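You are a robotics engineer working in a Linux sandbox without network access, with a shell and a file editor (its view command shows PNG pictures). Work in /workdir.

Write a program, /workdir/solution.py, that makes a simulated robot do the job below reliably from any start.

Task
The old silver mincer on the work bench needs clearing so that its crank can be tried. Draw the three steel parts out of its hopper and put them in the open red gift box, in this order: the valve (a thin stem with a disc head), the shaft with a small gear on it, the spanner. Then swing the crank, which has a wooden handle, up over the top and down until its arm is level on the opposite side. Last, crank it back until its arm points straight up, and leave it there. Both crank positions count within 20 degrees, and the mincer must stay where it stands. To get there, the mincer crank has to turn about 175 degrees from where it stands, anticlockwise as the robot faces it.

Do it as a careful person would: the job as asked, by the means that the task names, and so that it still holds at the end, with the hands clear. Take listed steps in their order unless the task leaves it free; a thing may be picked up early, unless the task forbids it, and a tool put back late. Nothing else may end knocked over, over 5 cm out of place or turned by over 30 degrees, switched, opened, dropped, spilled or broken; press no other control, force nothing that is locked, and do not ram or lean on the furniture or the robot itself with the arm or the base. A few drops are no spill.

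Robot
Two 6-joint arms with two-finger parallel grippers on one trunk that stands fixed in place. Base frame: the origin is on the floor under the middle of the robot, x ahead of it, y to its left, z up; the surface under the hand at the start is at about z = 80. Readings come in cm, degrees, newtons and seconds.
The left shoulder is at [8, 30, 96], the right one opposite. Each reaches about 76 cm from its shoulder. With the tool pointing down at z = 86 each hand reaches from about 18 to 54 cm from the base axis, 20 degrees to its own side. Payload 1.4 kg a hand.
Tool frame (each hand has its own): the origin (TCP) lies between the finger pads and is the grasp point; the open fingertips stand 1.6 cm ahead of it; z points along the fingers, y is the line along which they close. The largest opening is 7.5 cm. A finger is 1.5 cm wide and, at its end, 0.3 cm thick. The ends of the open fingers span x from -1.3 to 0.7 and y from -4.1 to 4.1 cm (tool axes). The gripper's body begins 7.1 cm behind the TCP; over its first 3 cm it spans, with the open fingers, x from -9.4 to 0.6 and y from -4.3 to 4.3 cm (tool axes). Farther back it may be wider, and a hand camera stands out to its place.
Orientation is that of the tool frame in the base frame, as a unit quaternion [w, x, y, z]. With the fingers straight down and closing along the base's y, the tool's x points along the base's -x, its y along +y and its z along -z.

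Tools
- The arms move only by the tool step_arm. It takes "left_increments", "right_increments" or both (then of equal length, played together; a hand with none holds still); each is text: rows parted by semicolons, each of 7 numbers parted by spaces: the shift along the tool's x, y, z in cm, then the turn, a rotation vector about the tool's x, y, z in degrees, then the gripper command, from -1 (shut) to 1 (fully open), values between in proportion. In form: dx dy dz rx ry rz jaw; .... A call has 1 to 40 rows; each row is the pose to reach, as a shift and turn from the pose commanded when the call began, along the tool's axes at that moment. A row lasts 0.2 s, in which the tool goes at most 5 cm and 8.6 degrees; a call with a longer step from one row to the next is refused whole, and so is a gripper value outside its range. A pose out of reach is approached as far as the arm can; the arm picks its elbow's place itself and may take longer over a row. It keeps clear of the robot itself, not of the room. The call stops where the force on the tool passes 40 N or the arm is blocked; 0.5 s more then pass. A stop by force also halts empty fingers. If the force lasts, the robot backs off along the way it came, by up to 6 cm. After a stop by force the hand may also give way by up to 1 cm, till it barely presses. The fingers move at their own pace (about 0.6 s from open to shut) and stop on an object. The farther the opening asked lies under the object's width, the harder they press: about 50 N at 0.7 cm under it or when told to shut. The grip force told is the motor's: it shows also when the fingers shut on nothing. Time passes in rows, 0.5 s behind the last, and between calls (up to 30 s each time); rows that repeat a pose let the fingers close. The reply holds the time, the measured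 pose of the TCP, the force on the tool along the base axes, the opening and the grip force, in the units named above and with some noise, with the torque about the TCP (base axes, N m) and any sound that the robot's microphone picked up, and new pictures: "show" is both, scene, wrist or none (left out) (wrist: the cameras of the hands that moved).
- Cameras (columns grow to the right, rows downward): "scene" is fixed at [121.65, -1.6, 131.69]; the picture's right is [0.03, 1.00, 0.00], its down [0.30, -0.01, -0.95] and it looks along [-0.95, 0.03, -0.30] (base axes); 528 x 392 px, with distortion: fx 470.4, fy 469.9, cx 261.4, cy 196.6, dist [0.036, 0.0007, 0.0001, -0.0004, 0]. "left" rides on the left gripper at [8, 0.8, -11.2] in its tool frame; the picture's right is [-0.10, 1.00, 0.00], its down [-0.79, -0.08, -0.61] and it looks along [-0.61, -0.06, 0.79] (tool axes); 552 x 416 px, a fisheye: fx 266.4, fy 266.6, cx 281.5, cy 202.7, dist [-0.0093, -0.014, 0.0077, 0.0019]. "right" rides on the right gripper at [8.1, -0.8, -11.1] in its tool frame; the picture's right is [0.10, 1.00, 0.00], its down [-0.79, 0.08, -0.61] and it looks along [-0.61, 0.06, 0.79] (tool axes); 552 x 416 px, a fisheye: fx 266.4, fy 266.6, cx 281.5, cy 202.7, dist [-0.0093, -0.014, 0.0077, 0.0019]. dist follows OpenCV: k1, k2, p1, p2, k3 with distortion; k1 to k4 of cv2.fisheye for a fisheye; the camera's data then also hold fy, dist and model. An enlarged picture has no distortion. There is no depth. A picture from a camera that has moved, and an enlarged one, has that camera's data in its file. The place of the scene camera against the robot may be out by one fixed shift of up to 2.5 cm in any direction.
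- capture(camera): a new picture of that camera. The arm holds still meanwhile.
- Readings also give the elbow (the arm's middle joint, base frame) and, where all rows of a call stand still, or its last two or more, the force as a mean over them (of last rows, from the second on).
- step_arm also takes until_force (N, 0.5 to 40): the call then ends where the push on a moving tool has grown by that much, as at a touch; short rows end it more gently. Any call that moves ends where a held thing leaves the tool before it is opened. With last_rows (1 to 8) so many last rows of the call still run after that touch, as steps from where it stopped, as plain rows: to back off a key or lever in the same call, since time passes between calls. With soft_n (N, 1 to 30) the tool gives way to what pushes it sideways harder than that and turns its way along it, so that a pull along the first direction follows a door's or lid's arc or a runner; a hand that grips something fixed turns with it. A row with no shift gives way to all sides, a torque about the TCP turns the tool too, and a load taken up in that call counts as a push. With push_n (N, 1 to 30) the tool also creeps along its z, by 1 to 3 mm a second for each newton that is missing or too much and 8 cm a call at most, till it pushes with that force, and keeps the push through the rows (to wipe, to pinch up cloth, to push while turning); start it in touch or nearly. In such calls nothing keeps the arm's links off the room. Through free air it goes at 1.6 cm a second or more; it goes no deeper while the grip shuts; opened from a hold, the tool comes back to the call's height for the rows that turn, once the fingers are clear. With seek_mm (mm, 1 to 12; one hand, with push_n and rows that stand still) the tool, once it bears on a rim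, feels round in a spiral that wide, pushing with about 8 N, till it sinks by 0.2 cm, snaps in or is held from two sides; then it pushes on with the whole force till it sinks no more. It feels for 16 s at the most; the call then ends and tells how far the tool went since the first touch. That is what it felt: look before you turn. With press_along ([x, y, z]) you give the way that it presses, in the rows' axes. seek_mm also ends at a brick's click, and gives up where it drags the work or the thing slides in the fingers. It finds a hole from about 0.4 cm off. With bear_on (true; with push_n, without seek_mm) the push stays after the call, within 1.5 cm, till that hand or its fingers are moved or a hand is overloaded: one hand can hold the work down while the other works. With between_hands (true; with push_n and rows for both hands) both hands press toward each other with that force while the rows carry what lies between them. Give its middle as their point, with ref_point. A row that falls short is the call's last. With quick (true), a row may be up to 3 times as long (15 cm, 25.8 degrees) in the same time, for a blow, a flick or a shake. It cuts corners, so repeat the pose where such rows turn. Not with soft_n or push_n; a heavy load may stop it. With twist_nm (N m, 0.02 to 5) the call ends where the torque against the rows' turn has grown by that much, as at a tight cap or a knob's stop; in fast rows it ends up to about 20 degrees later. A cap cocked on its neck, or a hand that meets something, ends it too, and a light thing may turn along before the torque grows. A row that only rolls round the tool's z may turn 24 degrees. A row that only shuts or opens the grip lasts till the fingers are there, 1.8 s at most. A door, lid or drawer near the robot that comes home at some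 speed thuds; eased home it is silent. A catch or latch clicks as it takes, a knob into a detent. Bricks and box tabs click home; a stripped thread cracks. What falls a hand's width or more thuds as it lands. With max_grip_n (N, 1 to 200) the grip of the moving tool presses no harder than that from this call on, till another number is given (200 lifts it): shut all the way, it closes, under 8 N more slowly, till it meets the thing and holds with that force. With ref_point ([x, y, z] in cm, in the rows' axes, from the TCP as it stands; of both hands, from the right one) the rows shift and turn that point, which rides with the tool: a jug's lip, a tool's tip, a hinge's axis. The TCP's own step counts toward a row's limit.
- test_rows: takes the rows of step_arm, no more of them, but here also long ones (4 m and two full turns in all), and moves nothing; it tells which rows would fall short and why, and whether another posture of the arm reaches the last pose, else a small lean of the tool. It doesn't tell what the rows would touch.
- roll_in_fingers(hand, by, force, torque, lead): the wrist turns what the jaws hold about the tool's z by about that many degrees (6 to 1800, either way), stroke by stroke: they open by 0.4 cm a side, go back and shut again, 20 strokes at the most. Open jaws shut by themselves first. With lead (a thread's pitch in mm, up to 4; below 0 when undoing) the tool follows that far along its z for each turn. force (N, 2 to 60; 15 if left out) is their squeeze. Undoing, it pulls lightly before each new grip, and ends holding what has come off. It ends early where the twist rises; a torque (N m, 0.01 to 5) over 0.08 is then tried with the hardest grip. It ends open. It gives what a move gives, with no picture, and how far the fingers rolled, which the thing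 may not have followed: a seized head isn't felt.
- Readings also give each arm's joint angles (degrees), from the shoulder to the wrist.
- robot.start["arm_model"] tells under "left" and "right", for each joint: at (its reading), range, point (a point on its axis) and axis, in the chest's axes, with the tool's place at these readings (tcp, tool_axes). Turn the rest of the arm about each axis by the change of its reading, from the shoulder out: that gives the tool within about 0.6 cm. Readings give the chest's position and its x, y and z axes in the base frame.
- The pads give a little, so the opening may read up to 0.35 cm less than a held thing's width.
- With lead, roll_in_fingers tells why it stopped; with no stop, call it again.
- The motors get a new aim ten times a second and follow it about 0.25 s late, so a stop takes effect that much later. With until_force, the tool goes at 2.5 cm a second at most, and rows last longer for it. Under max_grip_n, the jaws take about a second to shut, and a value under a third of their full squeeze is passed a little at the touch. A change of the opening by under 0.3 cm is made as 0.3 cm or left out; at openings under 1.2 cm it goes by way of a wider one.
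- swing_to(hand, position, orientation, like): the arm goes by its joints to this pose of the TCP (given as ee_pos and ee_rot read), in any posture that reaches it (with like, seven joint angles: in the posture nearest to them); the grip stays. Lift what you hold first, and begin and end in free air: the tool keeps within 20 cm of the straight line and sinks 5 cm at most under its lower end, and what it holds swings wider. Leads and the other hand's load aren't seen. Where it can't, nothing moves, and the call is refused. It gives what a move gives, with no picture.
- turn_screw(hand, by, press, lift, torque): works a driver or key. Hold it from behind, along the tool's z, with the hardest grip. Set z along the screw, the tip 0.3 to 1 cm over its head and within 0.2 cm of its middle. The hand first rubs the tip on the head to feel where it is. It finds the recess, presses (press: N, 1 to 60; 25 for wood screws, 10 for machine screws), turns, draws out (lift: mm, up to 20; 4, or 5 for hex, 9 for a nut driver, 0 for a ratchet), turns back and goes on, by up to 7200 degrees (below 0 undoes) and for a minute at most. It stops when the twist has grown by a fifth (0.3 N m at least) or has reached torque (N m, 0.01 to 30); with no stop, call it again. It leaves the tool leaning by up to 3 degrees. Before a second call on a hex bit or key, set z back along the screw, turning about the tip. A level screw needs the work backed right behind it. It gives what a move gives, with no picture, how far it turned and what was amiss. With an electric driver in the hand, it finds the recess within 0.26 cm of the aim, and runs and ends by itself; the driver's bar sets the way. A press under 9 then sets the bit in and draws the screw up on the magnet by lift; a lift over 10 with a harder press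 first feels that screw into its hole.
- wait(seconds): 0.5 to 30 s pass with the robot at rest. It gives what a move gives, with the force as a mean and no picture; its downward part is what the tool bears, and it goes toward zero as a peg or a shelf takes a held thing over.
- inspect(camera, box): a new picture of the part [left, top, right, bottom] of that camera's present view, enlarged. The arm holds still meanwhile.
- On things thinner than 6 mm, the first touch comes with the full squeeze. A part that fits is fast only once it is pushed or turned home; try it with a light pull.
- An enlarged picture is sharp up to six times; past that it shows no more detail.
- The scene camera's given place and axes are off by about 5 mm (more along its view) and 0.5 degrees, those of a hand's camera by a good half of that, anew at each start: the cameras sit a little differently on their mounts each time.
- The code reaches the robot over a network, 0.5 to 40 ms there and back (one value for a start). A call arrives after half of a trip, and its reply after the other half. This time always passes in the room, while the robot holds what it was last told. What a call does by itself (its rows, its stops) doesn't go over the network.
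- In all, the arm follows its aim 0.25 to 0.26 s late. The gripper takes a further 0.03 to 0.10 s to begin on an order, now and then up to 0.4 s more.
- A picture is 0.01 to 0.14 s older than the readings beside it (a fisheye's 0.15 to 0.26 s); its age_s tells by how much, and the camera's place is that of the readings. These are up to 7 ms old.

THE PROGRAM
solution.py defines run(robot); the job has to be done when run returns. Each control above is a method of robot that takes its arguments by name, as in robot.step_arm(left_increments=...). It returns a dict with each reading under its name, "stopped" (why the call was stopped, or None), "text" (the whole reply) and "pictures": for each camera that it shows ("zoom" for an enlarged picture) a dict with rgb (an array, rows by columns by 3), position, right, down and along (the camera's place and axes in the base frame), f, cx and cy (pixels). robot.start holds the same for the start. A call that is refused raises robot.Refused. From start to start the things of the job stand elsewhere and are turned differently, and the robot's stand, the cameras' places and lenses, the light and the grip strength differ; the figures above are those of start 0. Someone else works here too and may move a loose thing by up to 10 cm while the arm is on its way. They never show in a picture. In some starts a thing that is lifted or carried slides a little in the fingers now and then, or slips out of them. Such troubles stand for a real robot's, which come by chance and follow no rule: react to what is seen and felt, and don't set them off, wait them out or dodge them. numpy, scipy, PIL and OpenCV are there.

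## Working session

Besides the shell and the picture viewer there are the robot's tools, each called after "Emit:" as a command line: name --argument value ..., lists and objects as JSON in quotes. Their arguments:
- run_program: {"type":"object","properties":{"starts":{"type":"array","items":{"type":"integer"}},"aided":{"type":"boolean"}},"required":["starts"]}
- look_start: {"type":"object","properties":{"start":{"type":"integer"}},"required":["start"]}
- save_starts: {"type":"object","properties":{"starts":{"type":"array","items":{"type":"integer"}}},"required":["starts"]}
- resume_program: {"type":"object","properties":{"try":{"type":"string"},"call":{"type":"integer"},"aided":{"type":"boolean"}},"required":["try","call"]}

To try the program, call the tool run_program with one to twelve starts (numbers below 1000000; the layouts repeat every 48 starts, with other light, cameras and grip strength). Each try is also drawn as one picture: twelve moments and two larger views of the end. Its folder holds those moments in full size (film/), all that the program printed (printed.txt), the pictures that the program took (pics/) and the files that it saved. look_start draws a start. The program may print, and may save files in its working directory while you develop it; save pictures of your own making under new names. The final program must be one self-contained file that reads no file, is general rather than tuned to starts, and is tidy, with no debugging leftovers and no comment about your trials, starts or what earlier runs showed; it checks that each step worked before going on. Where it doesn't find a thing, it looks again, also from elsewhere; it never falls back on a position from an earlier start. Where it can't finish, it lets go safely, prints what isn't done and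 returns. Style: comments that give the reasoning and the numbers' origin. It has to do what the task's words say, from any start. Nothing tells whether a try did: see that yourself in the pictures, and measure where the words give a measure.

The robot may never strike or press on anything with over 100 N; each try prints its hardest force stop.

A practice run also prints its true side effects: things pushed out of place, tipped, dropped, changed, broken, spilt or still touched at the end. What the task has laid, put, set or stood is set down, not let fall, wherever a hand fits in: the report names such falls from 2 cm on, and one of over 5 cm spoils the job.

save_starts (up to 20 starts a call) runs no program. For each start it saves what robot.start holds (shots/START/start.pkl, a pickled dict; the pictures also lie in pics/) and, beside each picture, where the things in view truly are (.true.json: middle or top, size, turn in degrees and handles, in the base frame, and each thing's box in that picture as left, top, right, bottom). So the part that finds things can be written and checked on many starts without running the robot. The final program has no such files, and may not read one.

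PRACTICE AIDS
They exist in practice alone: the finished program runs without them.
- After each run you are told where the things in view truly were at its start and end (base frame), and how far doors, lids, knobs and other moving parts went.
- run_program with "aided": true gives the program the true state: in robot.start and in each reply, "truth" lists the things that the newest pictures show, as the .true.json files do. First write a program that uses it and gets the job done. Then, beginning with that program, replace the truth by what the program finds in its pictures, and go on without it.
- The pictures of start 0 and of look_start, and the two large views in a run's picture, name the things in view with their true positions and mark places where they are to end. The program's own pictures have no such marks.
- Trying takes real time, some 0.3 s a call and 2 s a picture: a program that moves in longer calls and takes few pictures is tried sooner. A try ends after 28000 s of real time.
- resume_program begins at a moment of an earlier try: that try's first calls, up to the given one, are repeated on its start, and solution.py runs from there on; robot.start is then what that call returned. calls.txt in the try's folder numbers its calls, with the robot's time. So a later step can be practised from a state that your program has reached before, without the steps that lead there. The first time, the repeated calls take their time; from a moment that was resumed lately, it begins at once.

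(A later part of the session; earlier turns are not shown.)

View /workdir/dev/scenes0.png

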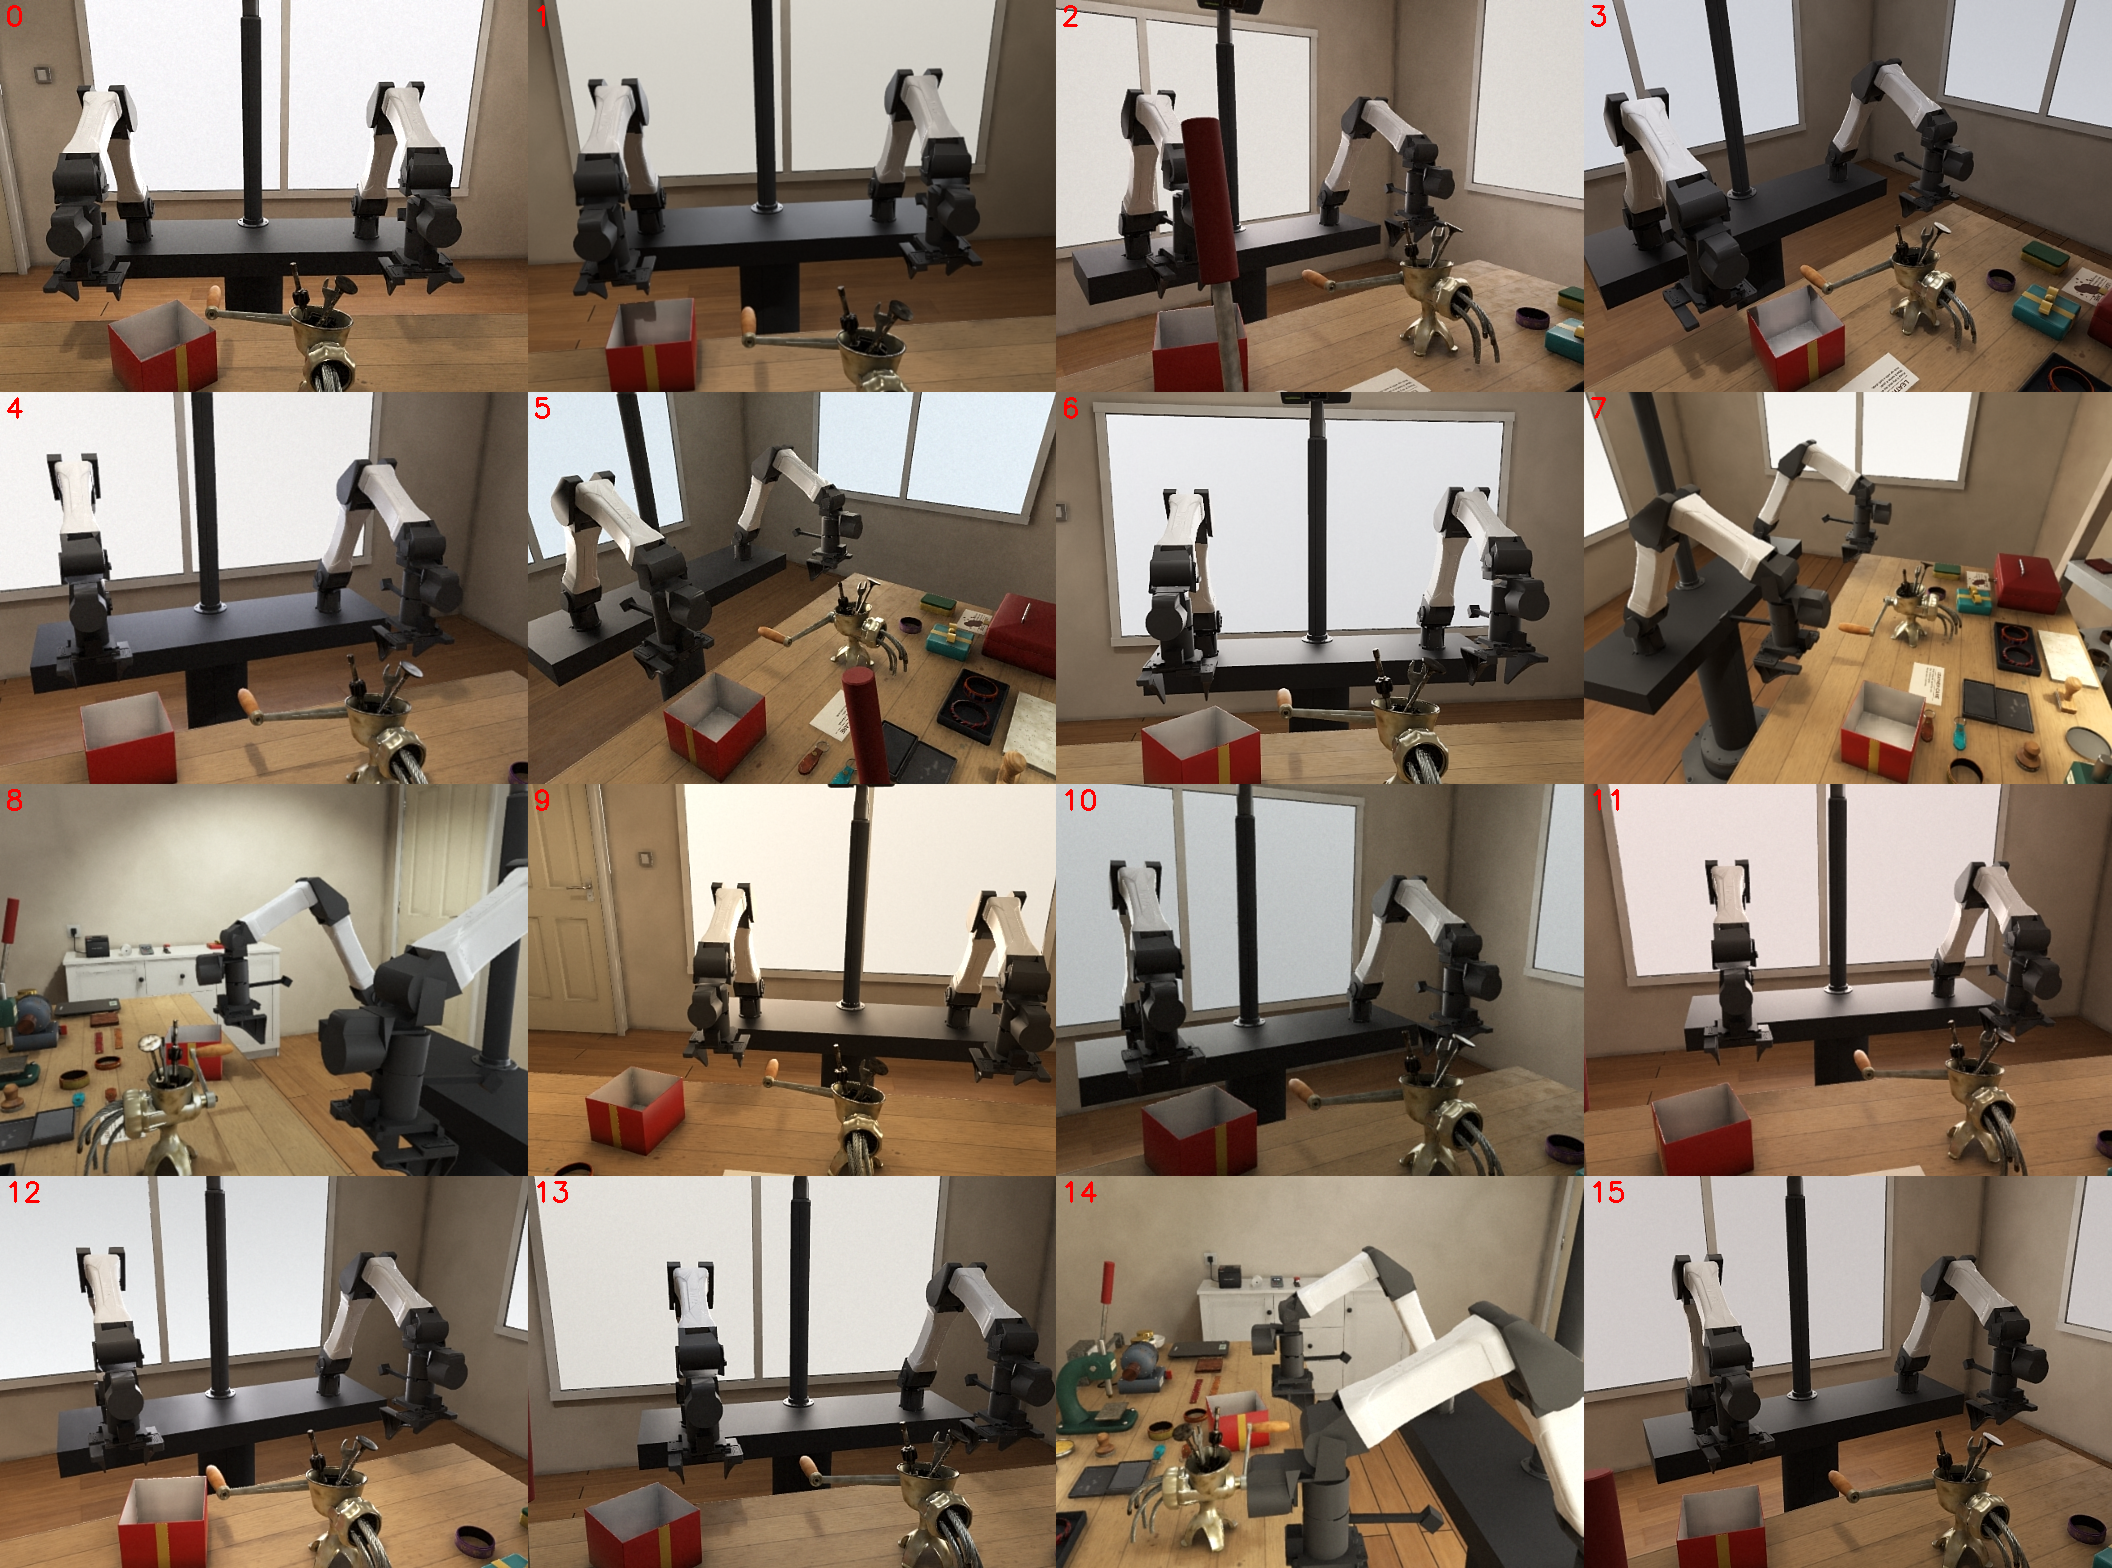

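View /workdir/dev/scenes1.png

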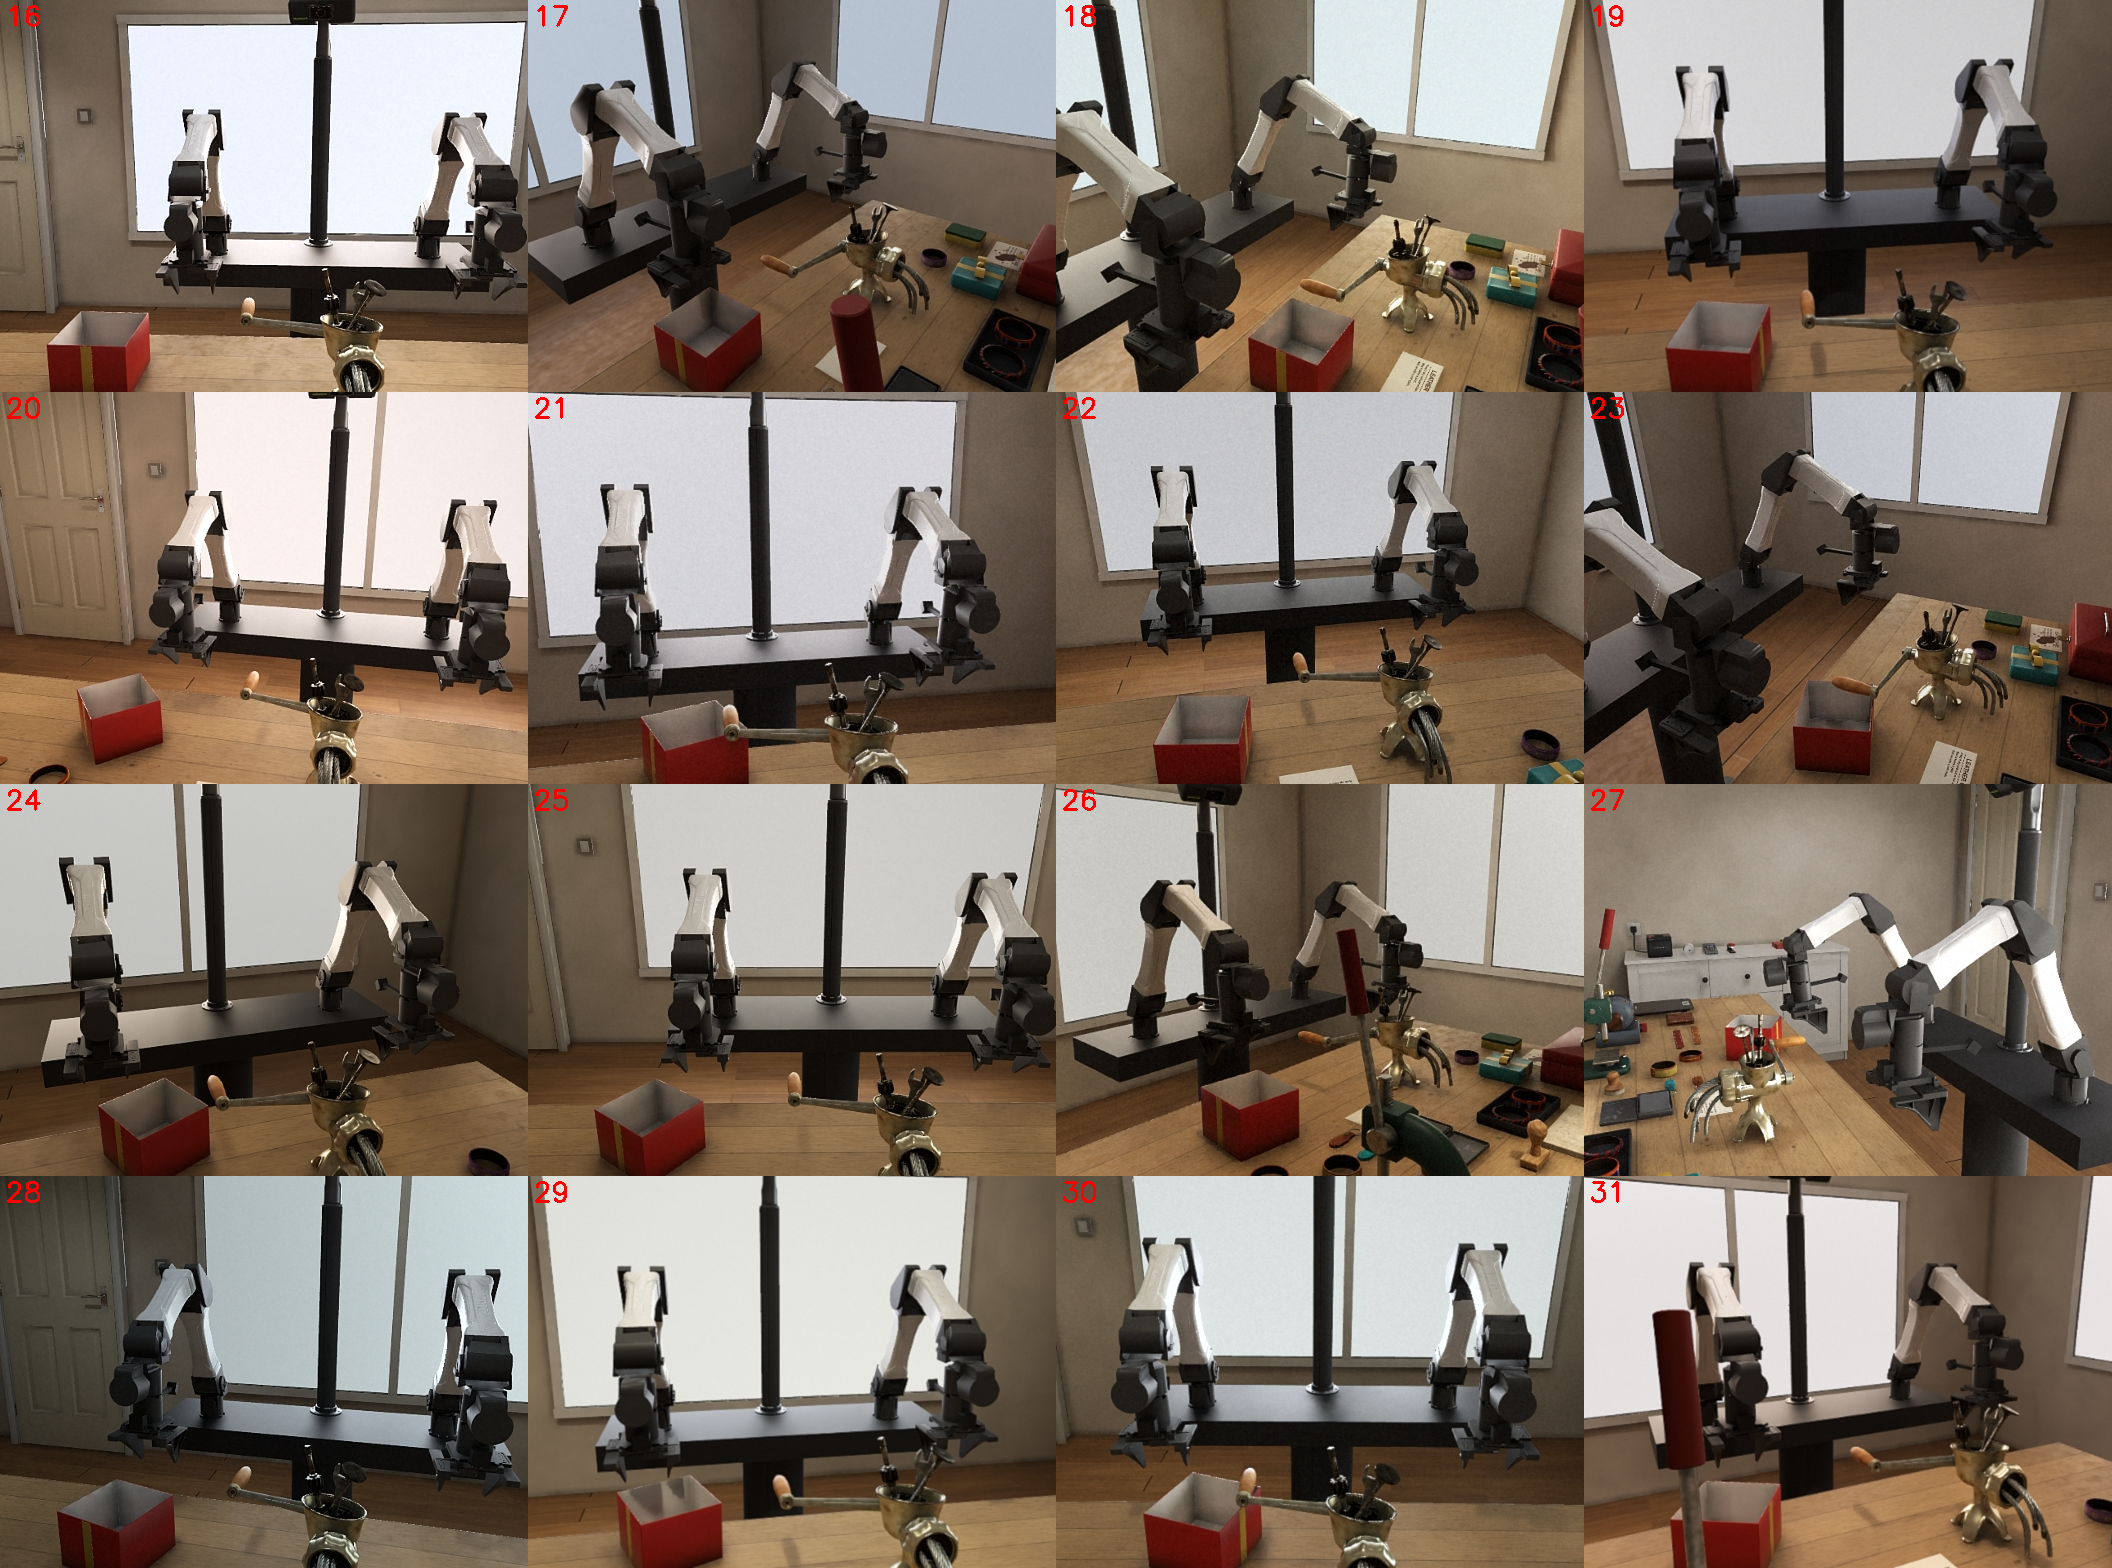

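View /workdir/dev/scenes2.png

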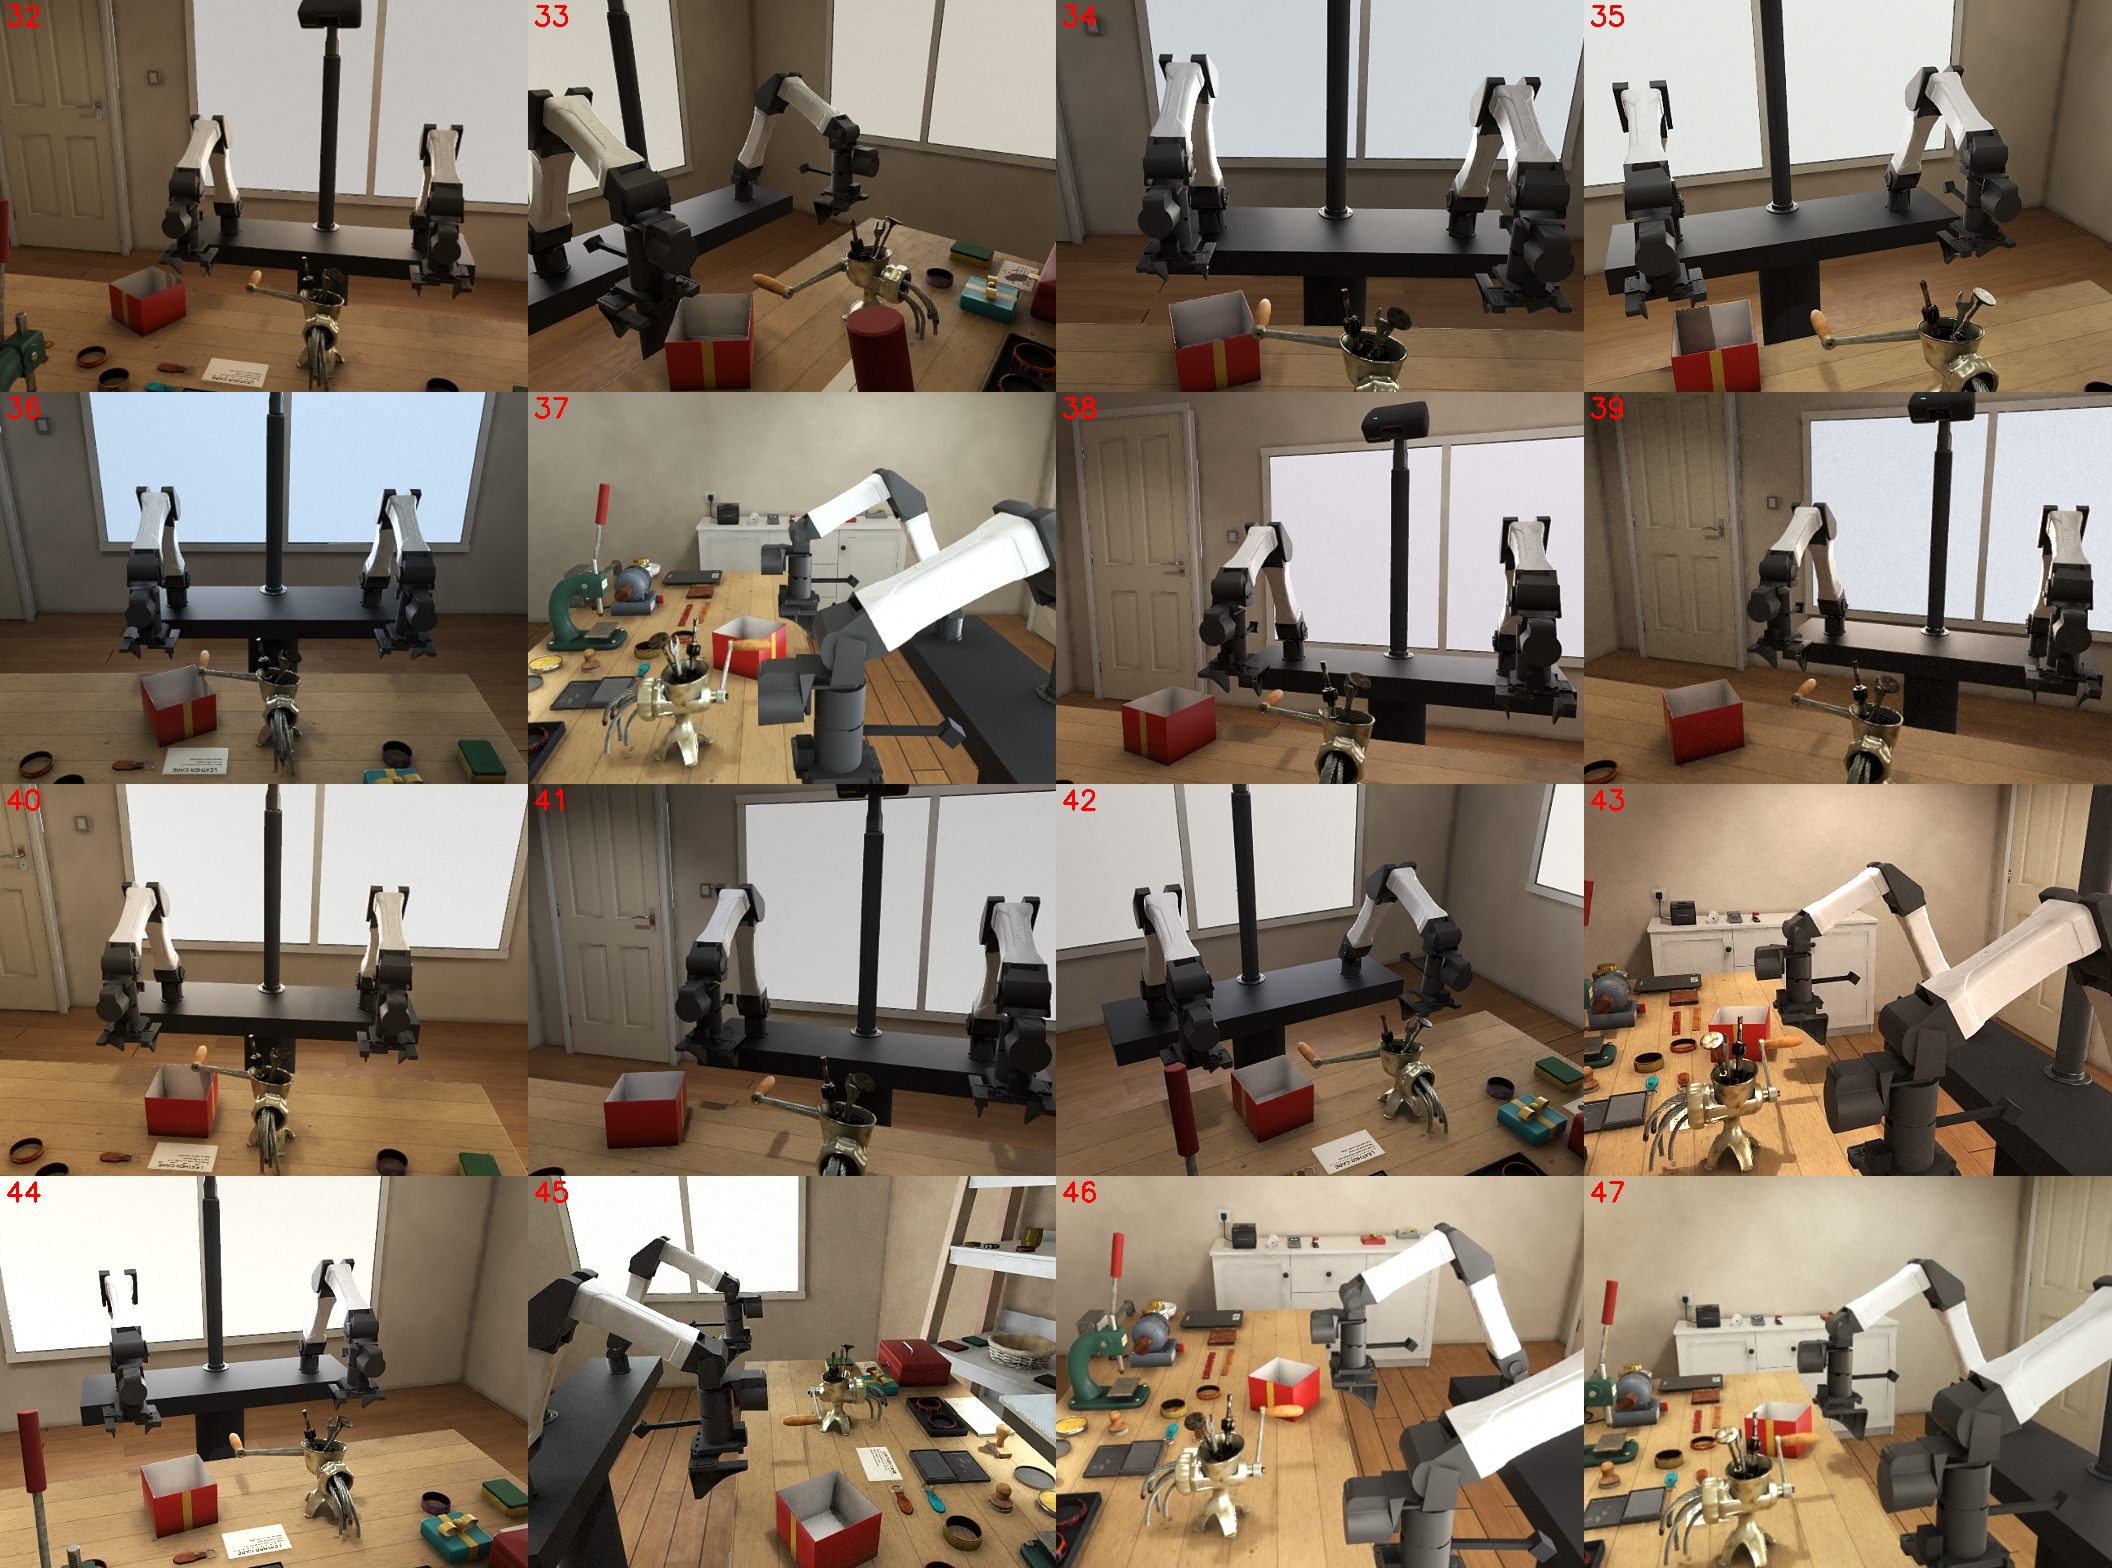

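```bash
cd /workdir; cat > dev/base.py <<'EOF'
import numpy as np, cv2, pickle, json, os
from scipy.spatial.transform import Rotation as Rot
DOWN=np.diag([-1.,1.,-1.])
def unit(v):
    v=np.asarray(v,float); return v/np.linalg.norm(v,axis=-1,keepdims=True)
def rot(axis,deg): return Rot.from_rotvec(unit(axis)*np.radians(deg)).as_matrix()
def ori(yaw,tilt,roll=0): return rot([0,0,1],yaw)@rot([0,1,0],-tilt)@DOWN@rot([0,0,1],roll)
def q2m(q): return Rot.from_quat([q[1],q[2],q[3],q[0]]).as_matrix()
def m2q(R):
    x,y,z,w=Rot.from_matrix(R).as_quat(); return [float(w),float(x),float(y),float(z)]
def rv(R): return np.degrees(Rot.from_matrix(R).as_rotvec())
def ik(side,p,R):
    """analytic; returns q(6) in reading convention for left-like arm, and margin"""
    y0=30 if side=='left' else -30
    W=np.asarray(p,float)-R@np.array([4.41,0,16.62])
    d=W-[6,y0,96]
    yaw=np.arctan2(d[1],d[0]); r=np.hypot(d[0],d[1])-2
    Rl=rot([0,0,1],-np.degrees(yaw))@R
    z=Rl[:,2]
    side_a=np.arcsin(np.clip(z[1],-1,1)); tilt=np.arctan2(z[0],-z[2])
    R5=rot([0,1,0],-np.degrees(tilt))@rot([1,0,0],np.degrees(side_a))@DOWN
    M=R5.T@Rl; roll=np.arctan2(M[1,0],M[0,0])
    wx=r-7.4*np.sin(tilt); wz=d[2]+7.4*np.cos(tilt)
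    L1,L2=26.39,25.23
    D=np.hypot(wx,wz)
    c=(L1*L1+L2*L2-D*D)/(2*L1*L2)
    if abs(c)>1: return None,L1+L2-D
    inner=np.arccos(c)
    a1=np.arctan2(wz,wx)+np.arccos((L1*L1+D*D-L2*L2)/(2*L1*D))
    a2=a1-(np.pi-inner)
    q2=90-np.degrees(a1); q3=np.degrees(a1-a2)+13.76
    q4=90-np.degrees(tilt)+np.degrees(a2)-13.76+0.05
    q=np.array([np.degrees(yaw),q2,q3,q4,np.degrees(side_a),np.degrees(roll)])
    lo=np.array([-148,-88,2,-88,-88,-118]);hi=np.array([148,118,175,88,88,118])
    return q,min(np.min(q-lo),np.min(hi-q))
class Cam:
    def __init__(s,d):
        s.p=np.array(d['position'],float)
        R=np.array([d['right'],d['down'],d['along']],float).T
        u,_,v=np.linalg.svd(R); s.R=u@v
        s.f=d['f'];s.fy=d.get('fy',d['f']);s.cx=d['cx'];s.cy=d['cy'];s.dist=np.array(d.get('dist',[0]*5),float);s.model=d.get('model','pin')
        s.rgb=d.get('rgb')
    def proj(s,P):
        c=(np.asarray(P,float)-s.p)@s.R
        x,y,z=c[...,0],c[...,1],c[...,2]
        if s.model=='fisheye':
            r=np.hypot(x,y)+1e-9; t=np.arctan2(r,z); k=s.dist; t2=t*t
            td=t*(1+t2*(k[0]+t2*(k[1]+t2*(k[2]+t2*k[3]))))
            u,v=x/r*td,y/r*td
        else:
            x,y=x/z,y/z; k=s.dist; r2=x*x+y*y; g=1+r2*(k[0]+r2*(k[1]+r2*k[4]))
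            u=x*g+2*k[2]*x*y+k[3]*(r2+2*x*x); v=y*g+k[2]*(r2+2*y*y)+2*k[3]*x*y
        return np.stack([s.cx+s.f*u,s.cy+s.fy*v],-1)
    def ray(s,uv):
        uv=np.asarray(uv,float); u=(uv[...,0]-s.cx)/s.f; v=(uv[...,1]-s.cy)/s.fy
        if s.model=='fisheye':
            td=np.hypot(u,v)+1e-9; t=td.copy(); k=s.dist
            for _ in range(8):
                t2=t*t; t=td/(1+t2*(k[0]+t2*(k[1]+t2*(k[2]+t2*k[3]))))
            c=np.stack([u/td*np.sin(t),v/td*np.sin(t),np.cos(t)],-1)
        else:
            x,y=u.copy(),v.copy();k=s.dist
            for _ in range(8):
                r2=x*x+y*y; g=1+r2*(k[0]+r2*(k[1]+r2*k[4]))
                x=(u-2*k[2]*x*y-k[3]*(r2+2*x*x))/g; y=(v-k[2]*(r2+2*y*y)-2*k[3]*x*y)/g
            c=unit(np.stack([x,y,np.ones_like(x)],-1))
        return c@s.R.T
class Arm:
    def __init__(s,robot,side):
        s.robot=robot;s.side=side;s.r=robot.start;s.jaw=1.0
        s.p,s.R=s.meas()
    def meas(s): return np.array(s.r[s.side+'_ee_pos']),q2m(s.r[s.side+'_ee_rot'])
    def rows(s,poses,jaw=None,**kw):
        if jaw is not None: s.jaw=jaw
        for i in range(0,len(poses),40):
            ch=poses[i:i+40]
            t=';'.join(' '.join('%.3f'%x for x in [*(s.R.T@(p-s.p)),*rv(s.R.T@R),s.jaw]) for p,R in ch)
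            s.r=s.robot.step_arm(**{s.side+'_increments':t},**kw)
            s.p,s.R=ch[-1]
            if s.r['stopped']:
                print('STOP',s.r['stopped']); s.p,s.R=s.meas(); break
        return s.r
    def go(s,p,R=None,jaw=None,v=3.0,w=7.0,hold=1,**kw):
        p=np.array(p,float);R=s.R if R is None else R
        d=rv(s.R.T@R); n=int(max(1,np.ceil(np.linalg.norm(p-s.p)/v),np.ceil(np.linalg.norm(d)/w)))
        poses=[(s.p+(p-s.p)*k/n,s.R@Rot.from_rotvec(np.radians(d*k/n)).as_matrix()) for k in range(1,n+1)]
        poses+=[poses[-1]]*hold
        s.rows(poses,jaw,**kw)
        mp,mR=s.meas()
        print(s.side,'cmd',np.round(p,2),'err',np.round(mp-p,2),np.round(rv(mR@R.T),1),'F',s.r[s.side+'_wrist_force'],'q',s.r[s.side+'_joint angles'],'w',s.r[s.side+'_width'])
        return s.r
LOG=[]
def keep(tag,r):
    LOG.append((tag,r)); pickle.dump(LOG,open('log.pkl','wb')); return r
def zoom(robot,camname,cam,P,half):
    c=Cam(cam); u,v=c.proj(P); h,w=cam['rgb'].shape[:2]
    hw=half; hh=half*h/w
    u=np.clip(u,hw,w-hw);v=np.clip(v,hh,h-hh)
    return robot.inspect(camera=camname,box=[int(u-hw),int(v-hh),int(u+hw),int(v+hh)])
def truth(r,name):
    t=r['truth']
    if isinstance(t,dict): t=t.get('things',t)
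    for x in t:
        if x['name']==name: return x
EOF
cat > dev/e1.py <<'EOF'
def run(robot):
    st=keep('start',robot.start)
    print(type(st['truth']), str(st['truth'])[:600])
    piv=np.array(truth(st,'mincer crank')['pivot'])
    hop=piv+[6.5,-1,7]
    r=keep('scenezoom',zoom(robot,'scene',st['pictures']['scene'],hop,44))
    print(r.keys()); print({k:(v if k!='rgb' else v.shape) for k,v in r['pictures']['zoom'].items()}); print(r['text'])
    L=Arm(robot,'left');R=Arm(robot,'right')
    keep('scenezoomL',zoom(robot,'scene',st['pictures']['scene'],L.p+[2,0,9],80))
    for A in (L,R):
        y0=30 if A is L else -30
        yaw=np.degrees(np.arctan2(hop[1]-y0,hop[0]-6))
        A.go(A.p+[0,0,14],ori(0,20))
        for tilt,dy,back in [(30,0,10),(55,0,10),(70,0,12),(55,30,11),(55,-25,11)]:
            O=ori(yaw+dy*(-1 if A is L else 1),tilt)
            p=hop+[0,0,4]-O[:,2]*back
            print(ik(A.side,p,O))
            r=keep(f'{A.side}{tilt}_{dy}',A.go(p,O,show='both'))
            keep(f'z{A.side}{tilt}_{dy}',zoom(robot,A.side,r['pictures'][A.side],hop+[0,0,1],110))
        A.go([40,y0,103],ori(0,20))
    print(r['text'])
EOF
cat dev/base.py dev/e1.py > solution.py; python3 -c "
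import sys; sys.path.insert(0,'dev')
from base import *
print(ik('left',[39.62,30.32,88.6],q2m([-0.001,-0.001,1,0.003])))
"
```

```text
(array([ 0.34494578, 26.6396006 , 93.17561144, 60.34765311,  0.3443441 ,
        0.2300151 ]), np.float64(27.652346889930136))
```

Emit:
run_program --starts '[0]' --aided true

```text
start 0: the program ran to its end; ended at 28 s after 26 calls; force stops 0; side effects: none; picture: runs/005_start0/film.png
truly, at the start (base frame, cm): engine valve middle [63.3, 10.3, 97.8], turned 65.0 degrees; gift box middle [53.9, -15.6, 84.8], turned -53.0 degrees; pinion shaft middle [59.8, 6.8, 98.0], turned 65.0 degrees; old spanner middle [62.0, 10.2, 97.5], turned 65.0 degrees; mincer crank middle [52.6, -1.6, 91.9], turned to -56.8 degrees (shut 0.0, open 360.0); strap drawer middle [55.7, -25.0, 66.9], slid to 0.0 (shut 0.0, open 32.0); tag drawer middle [55.7, 25.5, 66.9], slid to 0.0 (shut 0.0, open 32.0); ribbon bracelet middle [67.5, 34.0, 81.1], turned -90.0 degrees; mincer ornament middle [65.8, 9.9, 87.8], turned 90.0 degrees; leather key fob middle [70.0, -20.9, 80.3], turned -90.0 degrees; brown fob key ring middle [70.0, -16.8, 80.3], turned to -0.1 degrees (shut -120.0, open 120.0); mincer ring nut middle [67.3, 10.1, 90.7], turned to 0.0 degrees (shut 0.0, open 120.0); sponge middle [70.0, 50.0, 81.6]; care card middle [68.5, -7.2, 80.1], turned -90.0 degrees; ribbon bracelet middle [77.5, -30.0, 81.2], turned -90.0 degrees; leather key fob middle [76.5, -20.9, 80.3], turned -90.0 degrees
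truly, at the end (base frame, cm): engine valve middle [63.3, 10.3, 97.8], turned 65.0 degrees; gift box middle [53.9, -15.6, 84.8], turned -53.0 degrees; pinion shaft middle [59.8, 6.8, 98.0], turned 65.0 degrees; old spanner middle [62.0, 10.2, 97.5], turned 65.0 degrees; mincer crank middle [52.6, -1.6, 91.9], turned to -56.8 degrees (shut 0.0, open 360.0); ribbon bracelet middle [67.5, 34.0, 81.1], turned -90.0 degrees; mincer ornament middle [65.8, 9.9, 87.8], turned 90.0 degrees; tag drawer middle [55.7, 25.5, 66.9], slid to 0.0 (shut 0.0, open 32.0); mincer ring nut middle [67.3, 10.1, 90.7], turned to 0.0 degrees (shut 0.0, open 120.0)
truly, parts that move: mincer crank turns from 0 (shut) to 360 (open) degrees: -56.8 at the start, -56.8 to -56.8 on the way, -56.8 at the end; strap drawer slides from 0 (shut) to 320 (open) mm: 0 at the start, 0 to 0 on the way, 0 at the end; tag drawer slides from 0 (shut) to 320 (open) mm: 0 at the start, 0 to 0 on the way, 0 at the end; brown fob key ring turns from -120 (shut) to 120 (open) degrees: -0.1 at the start, -0.1 to -0.1 on the way, -0.1 at the end; mincer ring nut turns from 0 (shut) to 120 (open) degrees: 0 at the start, 0 to 0 on the way, 0 at the end; brown fob rivet slides from 0 (shut) to 3 (open) mm: 0 at the start, 0 to 0 on the way, 0 at the end; teal fob rivet slides from 0 (shut) to 3 (open) mm: 0 at the start, 0 to 0 on the way, 0 at the end; teal fob key ring turns from -120 (shut) to 120 (open) degrees: -0.1 at the start, -0.1 to -0.1 on the way, -0.1 at the end
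82239378168999))
left cmd [ 52.72   8.4  108.01] err [-6.01  6.47 -2.54] [0.4 2.9 6.7] F [-4.8, 4.6, -3.7] q [29.6, 6.1, 0.0, 92.6, 37.2, 121.5, 27.3] w 7.52
left cmd [ 40.  30. 103.] err [-8.46  4.21 -1.63] [0.8 2.5 7.4] F [0.7, -0.7, 1.3] q [-8.8, -9.1, 0.0, 104.8, 66.7, 90.5, -1.8] w 7.52
right cmd [ 39.75 -30.27 102.44] err [-0.01 -0.06 -0.43] [0.  0.5 0. ] F [3.9, -0.4, 0.8] q [-0.6, 6.5, 0.0, 88.3, 65.8, 89.8, -0.6] w 7.52
(None, np.float64(-13.116272455379288))
right cmd [ 57.61   6.23 110.36] err [ -8.5  -17.33  -3.67] [ -0.5   3.8 -16.5] F [-3.0, -2.0, -1.9] q [23.6, 42.9, 0.0, 24.8, 86.0, 91.1, 5.1] w 7.52
(array([ 3.50678903e+01,  4.01507641e+01,  4.35484315e+01,  4.13508044e+01,
        1.41009632e-14, -9.34719518e-15]), np.float64(41.54843150415472))
right cmd [ 55.     4.39 107.44] err [ -9.21 -16.82  -3.85] [ -1.2   5.1 -16.6] F [3.7, 0.8, 2.8] q [24.9, 1.6, 0.0, 102.1, 26.5, 94.2, 5.1] w 7.52
(array([ 3.50678903e+01,  1.91041439e+01,  9.09658416e+01, -1.99855108e-02,
        1.51843604e-14, -3.37683298e-15]), np.float64(84.03415841764873))
right cmd [ 52.47   2.62 105.8 ] err [ -9.67 -15.92  -3.36] [ -1.2   5.1 -16.3] F [3.8, 1.5, 1.3] q [26.8, -13.4, 0.0, 128.7, 0.0, 96.9, 4.6] w 7.52
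(None, np.float64(-1.9276060127637251))
right cmd [ 57.9    0.93 108.01] err [-10.38 -17.45  -3.43] [ -1.1   4.  -17.1] F [-5.8, 0.3, -2.5] q [8.7, 6.8, 0.0, 93.8, 35.6, 58.7, -25.0] w 7.52
(None, np.float64(-0.7216311134530713))
right cmd [ 52.83   7.52 108.01] err [ -8.17 -16.38  -3.46] [ -1.1   3.9 -16.1] F [-3.6, -7.0, -4.8] q [38.2, 9.5, 0.0, 89.8, 39.6, 123.3, 30.9] w 7.52
right cmd [ 40. -30. 103.] err [-18.69 -11.16  -1.61] [ -1.6   4.2 -16.7] F [1.1, -0.5, -0.1] q [-34.6, -22.9, 0.0, 114.4, 72.6, 87.0, -17.8] w 7.52
clock: 24.1
left_ee_pos: [31.51, 34.23, 101.34]
left_ee_rot: [0.151, -0.062, 0.986, 0.018]
left_wrist_force: [0.8, -1.1, 1.5]
left_torque: [0.07, 0.03, 0.05]
left_width: 7.52
left_grasp_force: 0.0
left_joint angles: [-8.9, -9.1, 0.0, 104.8, 66.7, 90.4, -1.8]
left_elbow: [3.91, 29.71, 122.11]
right_ee_pos: [44.66, -8.86, 104.55]
right_ee_rot: [0.43, 0.044, 0.901, -0.03]
right_wrist_force: [-3.6, -7.0, -4.8]
right_torque: [0.03, -0.03, 0.09]
right_width: 7.52
right_grasp_force: 0.1
right_joint angles: [38.2, 9.5, 0.0, 89.8, 39.6, 123.3, 30.9]
right_elbow: [10.98, -26.09, 122.01]
right joints allow a turn about the tool's z of: [80.0, -150.0]
chest position: [-0.01, 0.0, 95.99]
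chest axes: [[1.0, 0.0, 0.0], [0.0, 1.0, 0.0], [0.0, 0.0, 1.0]]
```

```bash
cd /workdir; ls runs/005_start0 runs/005_start0/pics | head -100 | tr '\n' ' '; head -c 3500 runs/005_start0/printed.txt; cat runs/005_start0/calls.txt | head -8
```

```text
runs/005_start0: calls.txt film film.png log.pkl pics printed.txt solution.py  runs/005_start0/pics: 000_left.json 000_left.png 000_right.json 000_right.png 000_scene.json 000_scene.png 001_zoom.json 001_zoom.png 002_zoom.json 002_zoom.png 004_left.json 004_left.png 004_scene.json 004_scene.png 005_zoom.json 005_zoom.png 006_left.json 006_left.png 006_scene.json 006_scene.png 007_zoom.json 007_zoom.png 008_left.json 008_left.png 008_scene.json 008_scene.png 009_zoom.json 009_zoom.png 010_left.json 010_left.png 010_scene.json 010_scene.png 011_zoom.json 011_zoom.png 012_left.json 012_left.png 012_scene.json 012_scene.png 013_zoom.json 013_zoom.png 016_right.json 016_right.png 016_scene.json 016_scene.png 017_zoom.json 017_zoom.png 018_right.json 018_right.png 018_scene.json 018_scene.png 019_zoom.json 019_zoom.png 020_right.json 020_right.png 020_scene.json 020_scene.png 021_zoom.json 021_zoom.png 022_right.json 022_right.png 022_scene.json 022_scene.png 023_zoom.json 023_zoom.png 024_right.json 024_right.png 024_scene.json 024_scene.png 025_zoom.json 025_zoom.png <class 'list'> [{'name': 'engine valve', 'centre': [63.3, 10.3, 97.8], 'size': [3.5, 3.5, 10.8], 'yaw': 65.0, 'tilt': 27, 'foot_top_z': [92.2, 103.4]}, {'name': 'gift box', 'centre': [53.9, -15.6, 84.8], 'size': [13.1, 13.1, 9.7], 'yaw': -53.0, 'tilt': 0, 'foot_top_z': [80.0, 89.7]}, {'name': 'pinion shaft', 'centre': [59.8, 6.8, 98.0], 'size': [2.3, 2.3, 11.3], 'yaw': 65.0, 'tilt': 15, 'foot_top_z': [92.2, 103.7]}, {'name': 'old spanner', 'centre': [62.0, 10.2, 97.5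], 'size': [2.4, 0.4, 9.8], 'yaw': 65.0, 'tilt': 9, 'foot_top_z': [92.4, 102.5]}, {'name': 'mincer crank', 'centre': [52.6, -1.6, 91.9], 'handle
dict_keys(['stopped', 'text', '6.02 times; it has an f, cx and cy of its own', 'truth', 'pictures'])
{'position': array([121.65,  -1.6 , 131.69]), 'right': array([0.0277, 0.9996, 0.    ]), 'down': array([ 0.2992, -0.0083, -0.9542]), 'along': array([-0.9538,  0.0264, -0.2993]), 'f': 2829.6, 'cx': -111.6, 'cy': -403.7, 'age_s': 0.063, 'rgb': (393, 528, 3)}
6.02 times; it has an f, cx and cy of its own
left cmd [ 39.63  30.34 102.61] err [-0.15 -0.01 -0.56] [0.1 0.7 0.1] F [-2.8, -1.1, -3.1] q [-0.5, 6.1, 0.0, 88.7, 66.0, 89.9, -0.4] w 7.52
(None, np.float64(-6.336032841568333))
left cmd [ 57.02  10.86 110.36] err [-6.23  6.64 -2.45] [0.3 3.  7.1] F [1.5, 0.4, 1.4] q [15.5, 42.4, 0.0, 22.6, 87.9, 90.4, 2.1] w 7.52
(array([-2.05673173e+01,  1.57367672e+01,  8.02219043e+01,  2.90913285e+01,
       -1.20708832e-15,  5.34358404e-16]), np.float64(58.90867154707081))
left cmd [ 54.03  11.98 107.44] err [-6.31  6.12 -3.06] [0.6 4.1 7.1] F [2.2, 0.0, -0.1] q [16.3, 0.7, 0.0, 101.8, 26.7, 91.8, 2.3] w 7.52
(array([-2.05673173e+01,  6.05440599e-01,  1.12794502e+02, -3.34994238e+00,
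       -1.10573687e-15,  6.28689850e-16]), np.float64(62.20549821452731))
left cmd [ 51.14  13.06 105.8 ] err [-6.33  5.84 -2.6 ] [0.3 3.7 7. ] F [4.3, 0.1, 1.7] q [16.8, -14.6, 0.0, 129.1, -0.8, 92.7, 2.0] w 7.52
(array([ -7.1405412 ,  26.04605049,  62.59410764,  45.36378626,
       -34.27095634,  28.49807742]), np.float64(42.63621373979406))
left cmd [ 55.98  16.06 108.01] err [-7.09  6.58 -2.61] [0.8 3.1 7.2] F [-6.5, -1.0, -3.6] q [-0.2, 7.5, 0.0, 91.0, 38.9, 56.1, -29.1] w 7.52
(array([-32.1930265 ,  22.18129336,  68.79510037,  40.17760622,
        29.25476898, -23.09218345]), np.float64(47.82239378168999))
left cmd [ 52.72   8.4  108.01] err [-6.01  6.47 -2.54] [0.4 2.9 6.7] F [-4.8, 4.6, -3.7] q [29.6, 6.1, 0.0, 92.6, 37.2, 121.5, 27.3] w 7.52
left cmd [ 40.  30. 103.] err [-8.46  4.21 -1.63] [0.8 2.5 7.4] F [0.7, -0.7, 1.3] q [-8.8, -9.1, 0.0, 104.8, 66.7, 90.5, -1.8] w 7.52
right cmd [ 39.75 -30.27 102.44] err [-0.01 -0.06 -0.43] [0.  0.5 0. ] F [3.9, -0.4, 0.8] q [-0.6, 6.5, 0.0, 88.3, 65.8, 89.8, -0.6] w 7.52
(None, np.float64(-13.116272455379288))
right cmd [ 57.61   6.23 110.36] err [ -8.5  -17.33  -3.67] [ -0.5   3.8 -16.5] F [-3.0, -2.0, -1.9] q [23.6, 42.9, 0.0, 24.8, 86.0, 91.1, 5.1] w 7.52
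(array([ 3.50678903e+01,  4.01507641e+01,  4.35484315e+01,  4.13508044e+01,
        1.41009632e-14, -9.34719518e-15]), np.float64(41.54843150415472))
right cmd [ 55.     4.39 107.44] err [ -9.21 -16.82  -3.85] [ -1.2   5.1 -16.6] F [3.7, 0.8, 2.8] q [24.9, 1.6, 0.0, 102.1, 26.5, 94.2, 5.1] w 7.52
(array([ 3.50678903e+01,  1.91041439e+01,  9.09658416e+01, -1.99855108e-02,
        1.51843604e-14, -3.37683298e-15]), np.float64(84.03415841764873))
right cmd [ 52.47   2.62 105.8 ] err [ -9.67 -15.92  -3.36] [ -1.2   5.1 -16.3] F [3.8, 1.5, 1.3] q [26.8, -13.4, 0.0, 128.1 0.0 s inspect
2 0.0 s inspect
3 1.8 s step_arm
4 3.7 s step_arm
5 3.7 s inspect
6 5.2 s step_arm
7 5.2 s inspect
8 6.5 s step_arm
```

```bash
cd /workdir; cat > dev/mont.py <<'EOF'
import sys,cv2,numpy as np
def mont(files,out,cols=3,scale=1.0,flip=False):
    ims=[]
    for f in files:
        im=cv2.imread(f) if isinstance(f,str) else f
        if flip: im=im[::-1,::-1].copy()
        if scale!=1: im=cv2.resize(im,None,fx=scale,fy=scale,interpolation=cv2.INTER_AREA if scale<1 else cv2.INTER_CUBIC)
        if isinstance(f,str): cv2.putText(im,f.split('/')[-1][:-4],(3,14),0,0.5,(255,255,0),1)
        ims.append(im)
    H=max(i.shape[0] for i in ims);W=max(i.shape[1] for i in ims)
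    rows=(len(ims)+cols-1)//cols
    m=np.zeros((H*rows,W*cols,3),np.uint8)
    for k,i in enumerate(ims): m[k//cols*H:k//cols*H+i.shape[0],k%cols*W:k%cols*W+i.shape[1]]=i
    cv2.imwrite(out,m)
if __name__=='__main__':
    mont(sys.argv[4:],sys.argv[1],int(sys.argv[2]),float(sys.argv[3]))
EOF
P=runs/005_start0/pics; python3 dev/mont.py dev/m.png 3 1 $P/001_zoom.png $P/002_zoom.png $P/004_left.png $P/006_left.png $P/007_zoom.png $P/010_left.png $P/018_right.png $P/024_right.png $P/025_zoom.png
```

```text
(no output)
```

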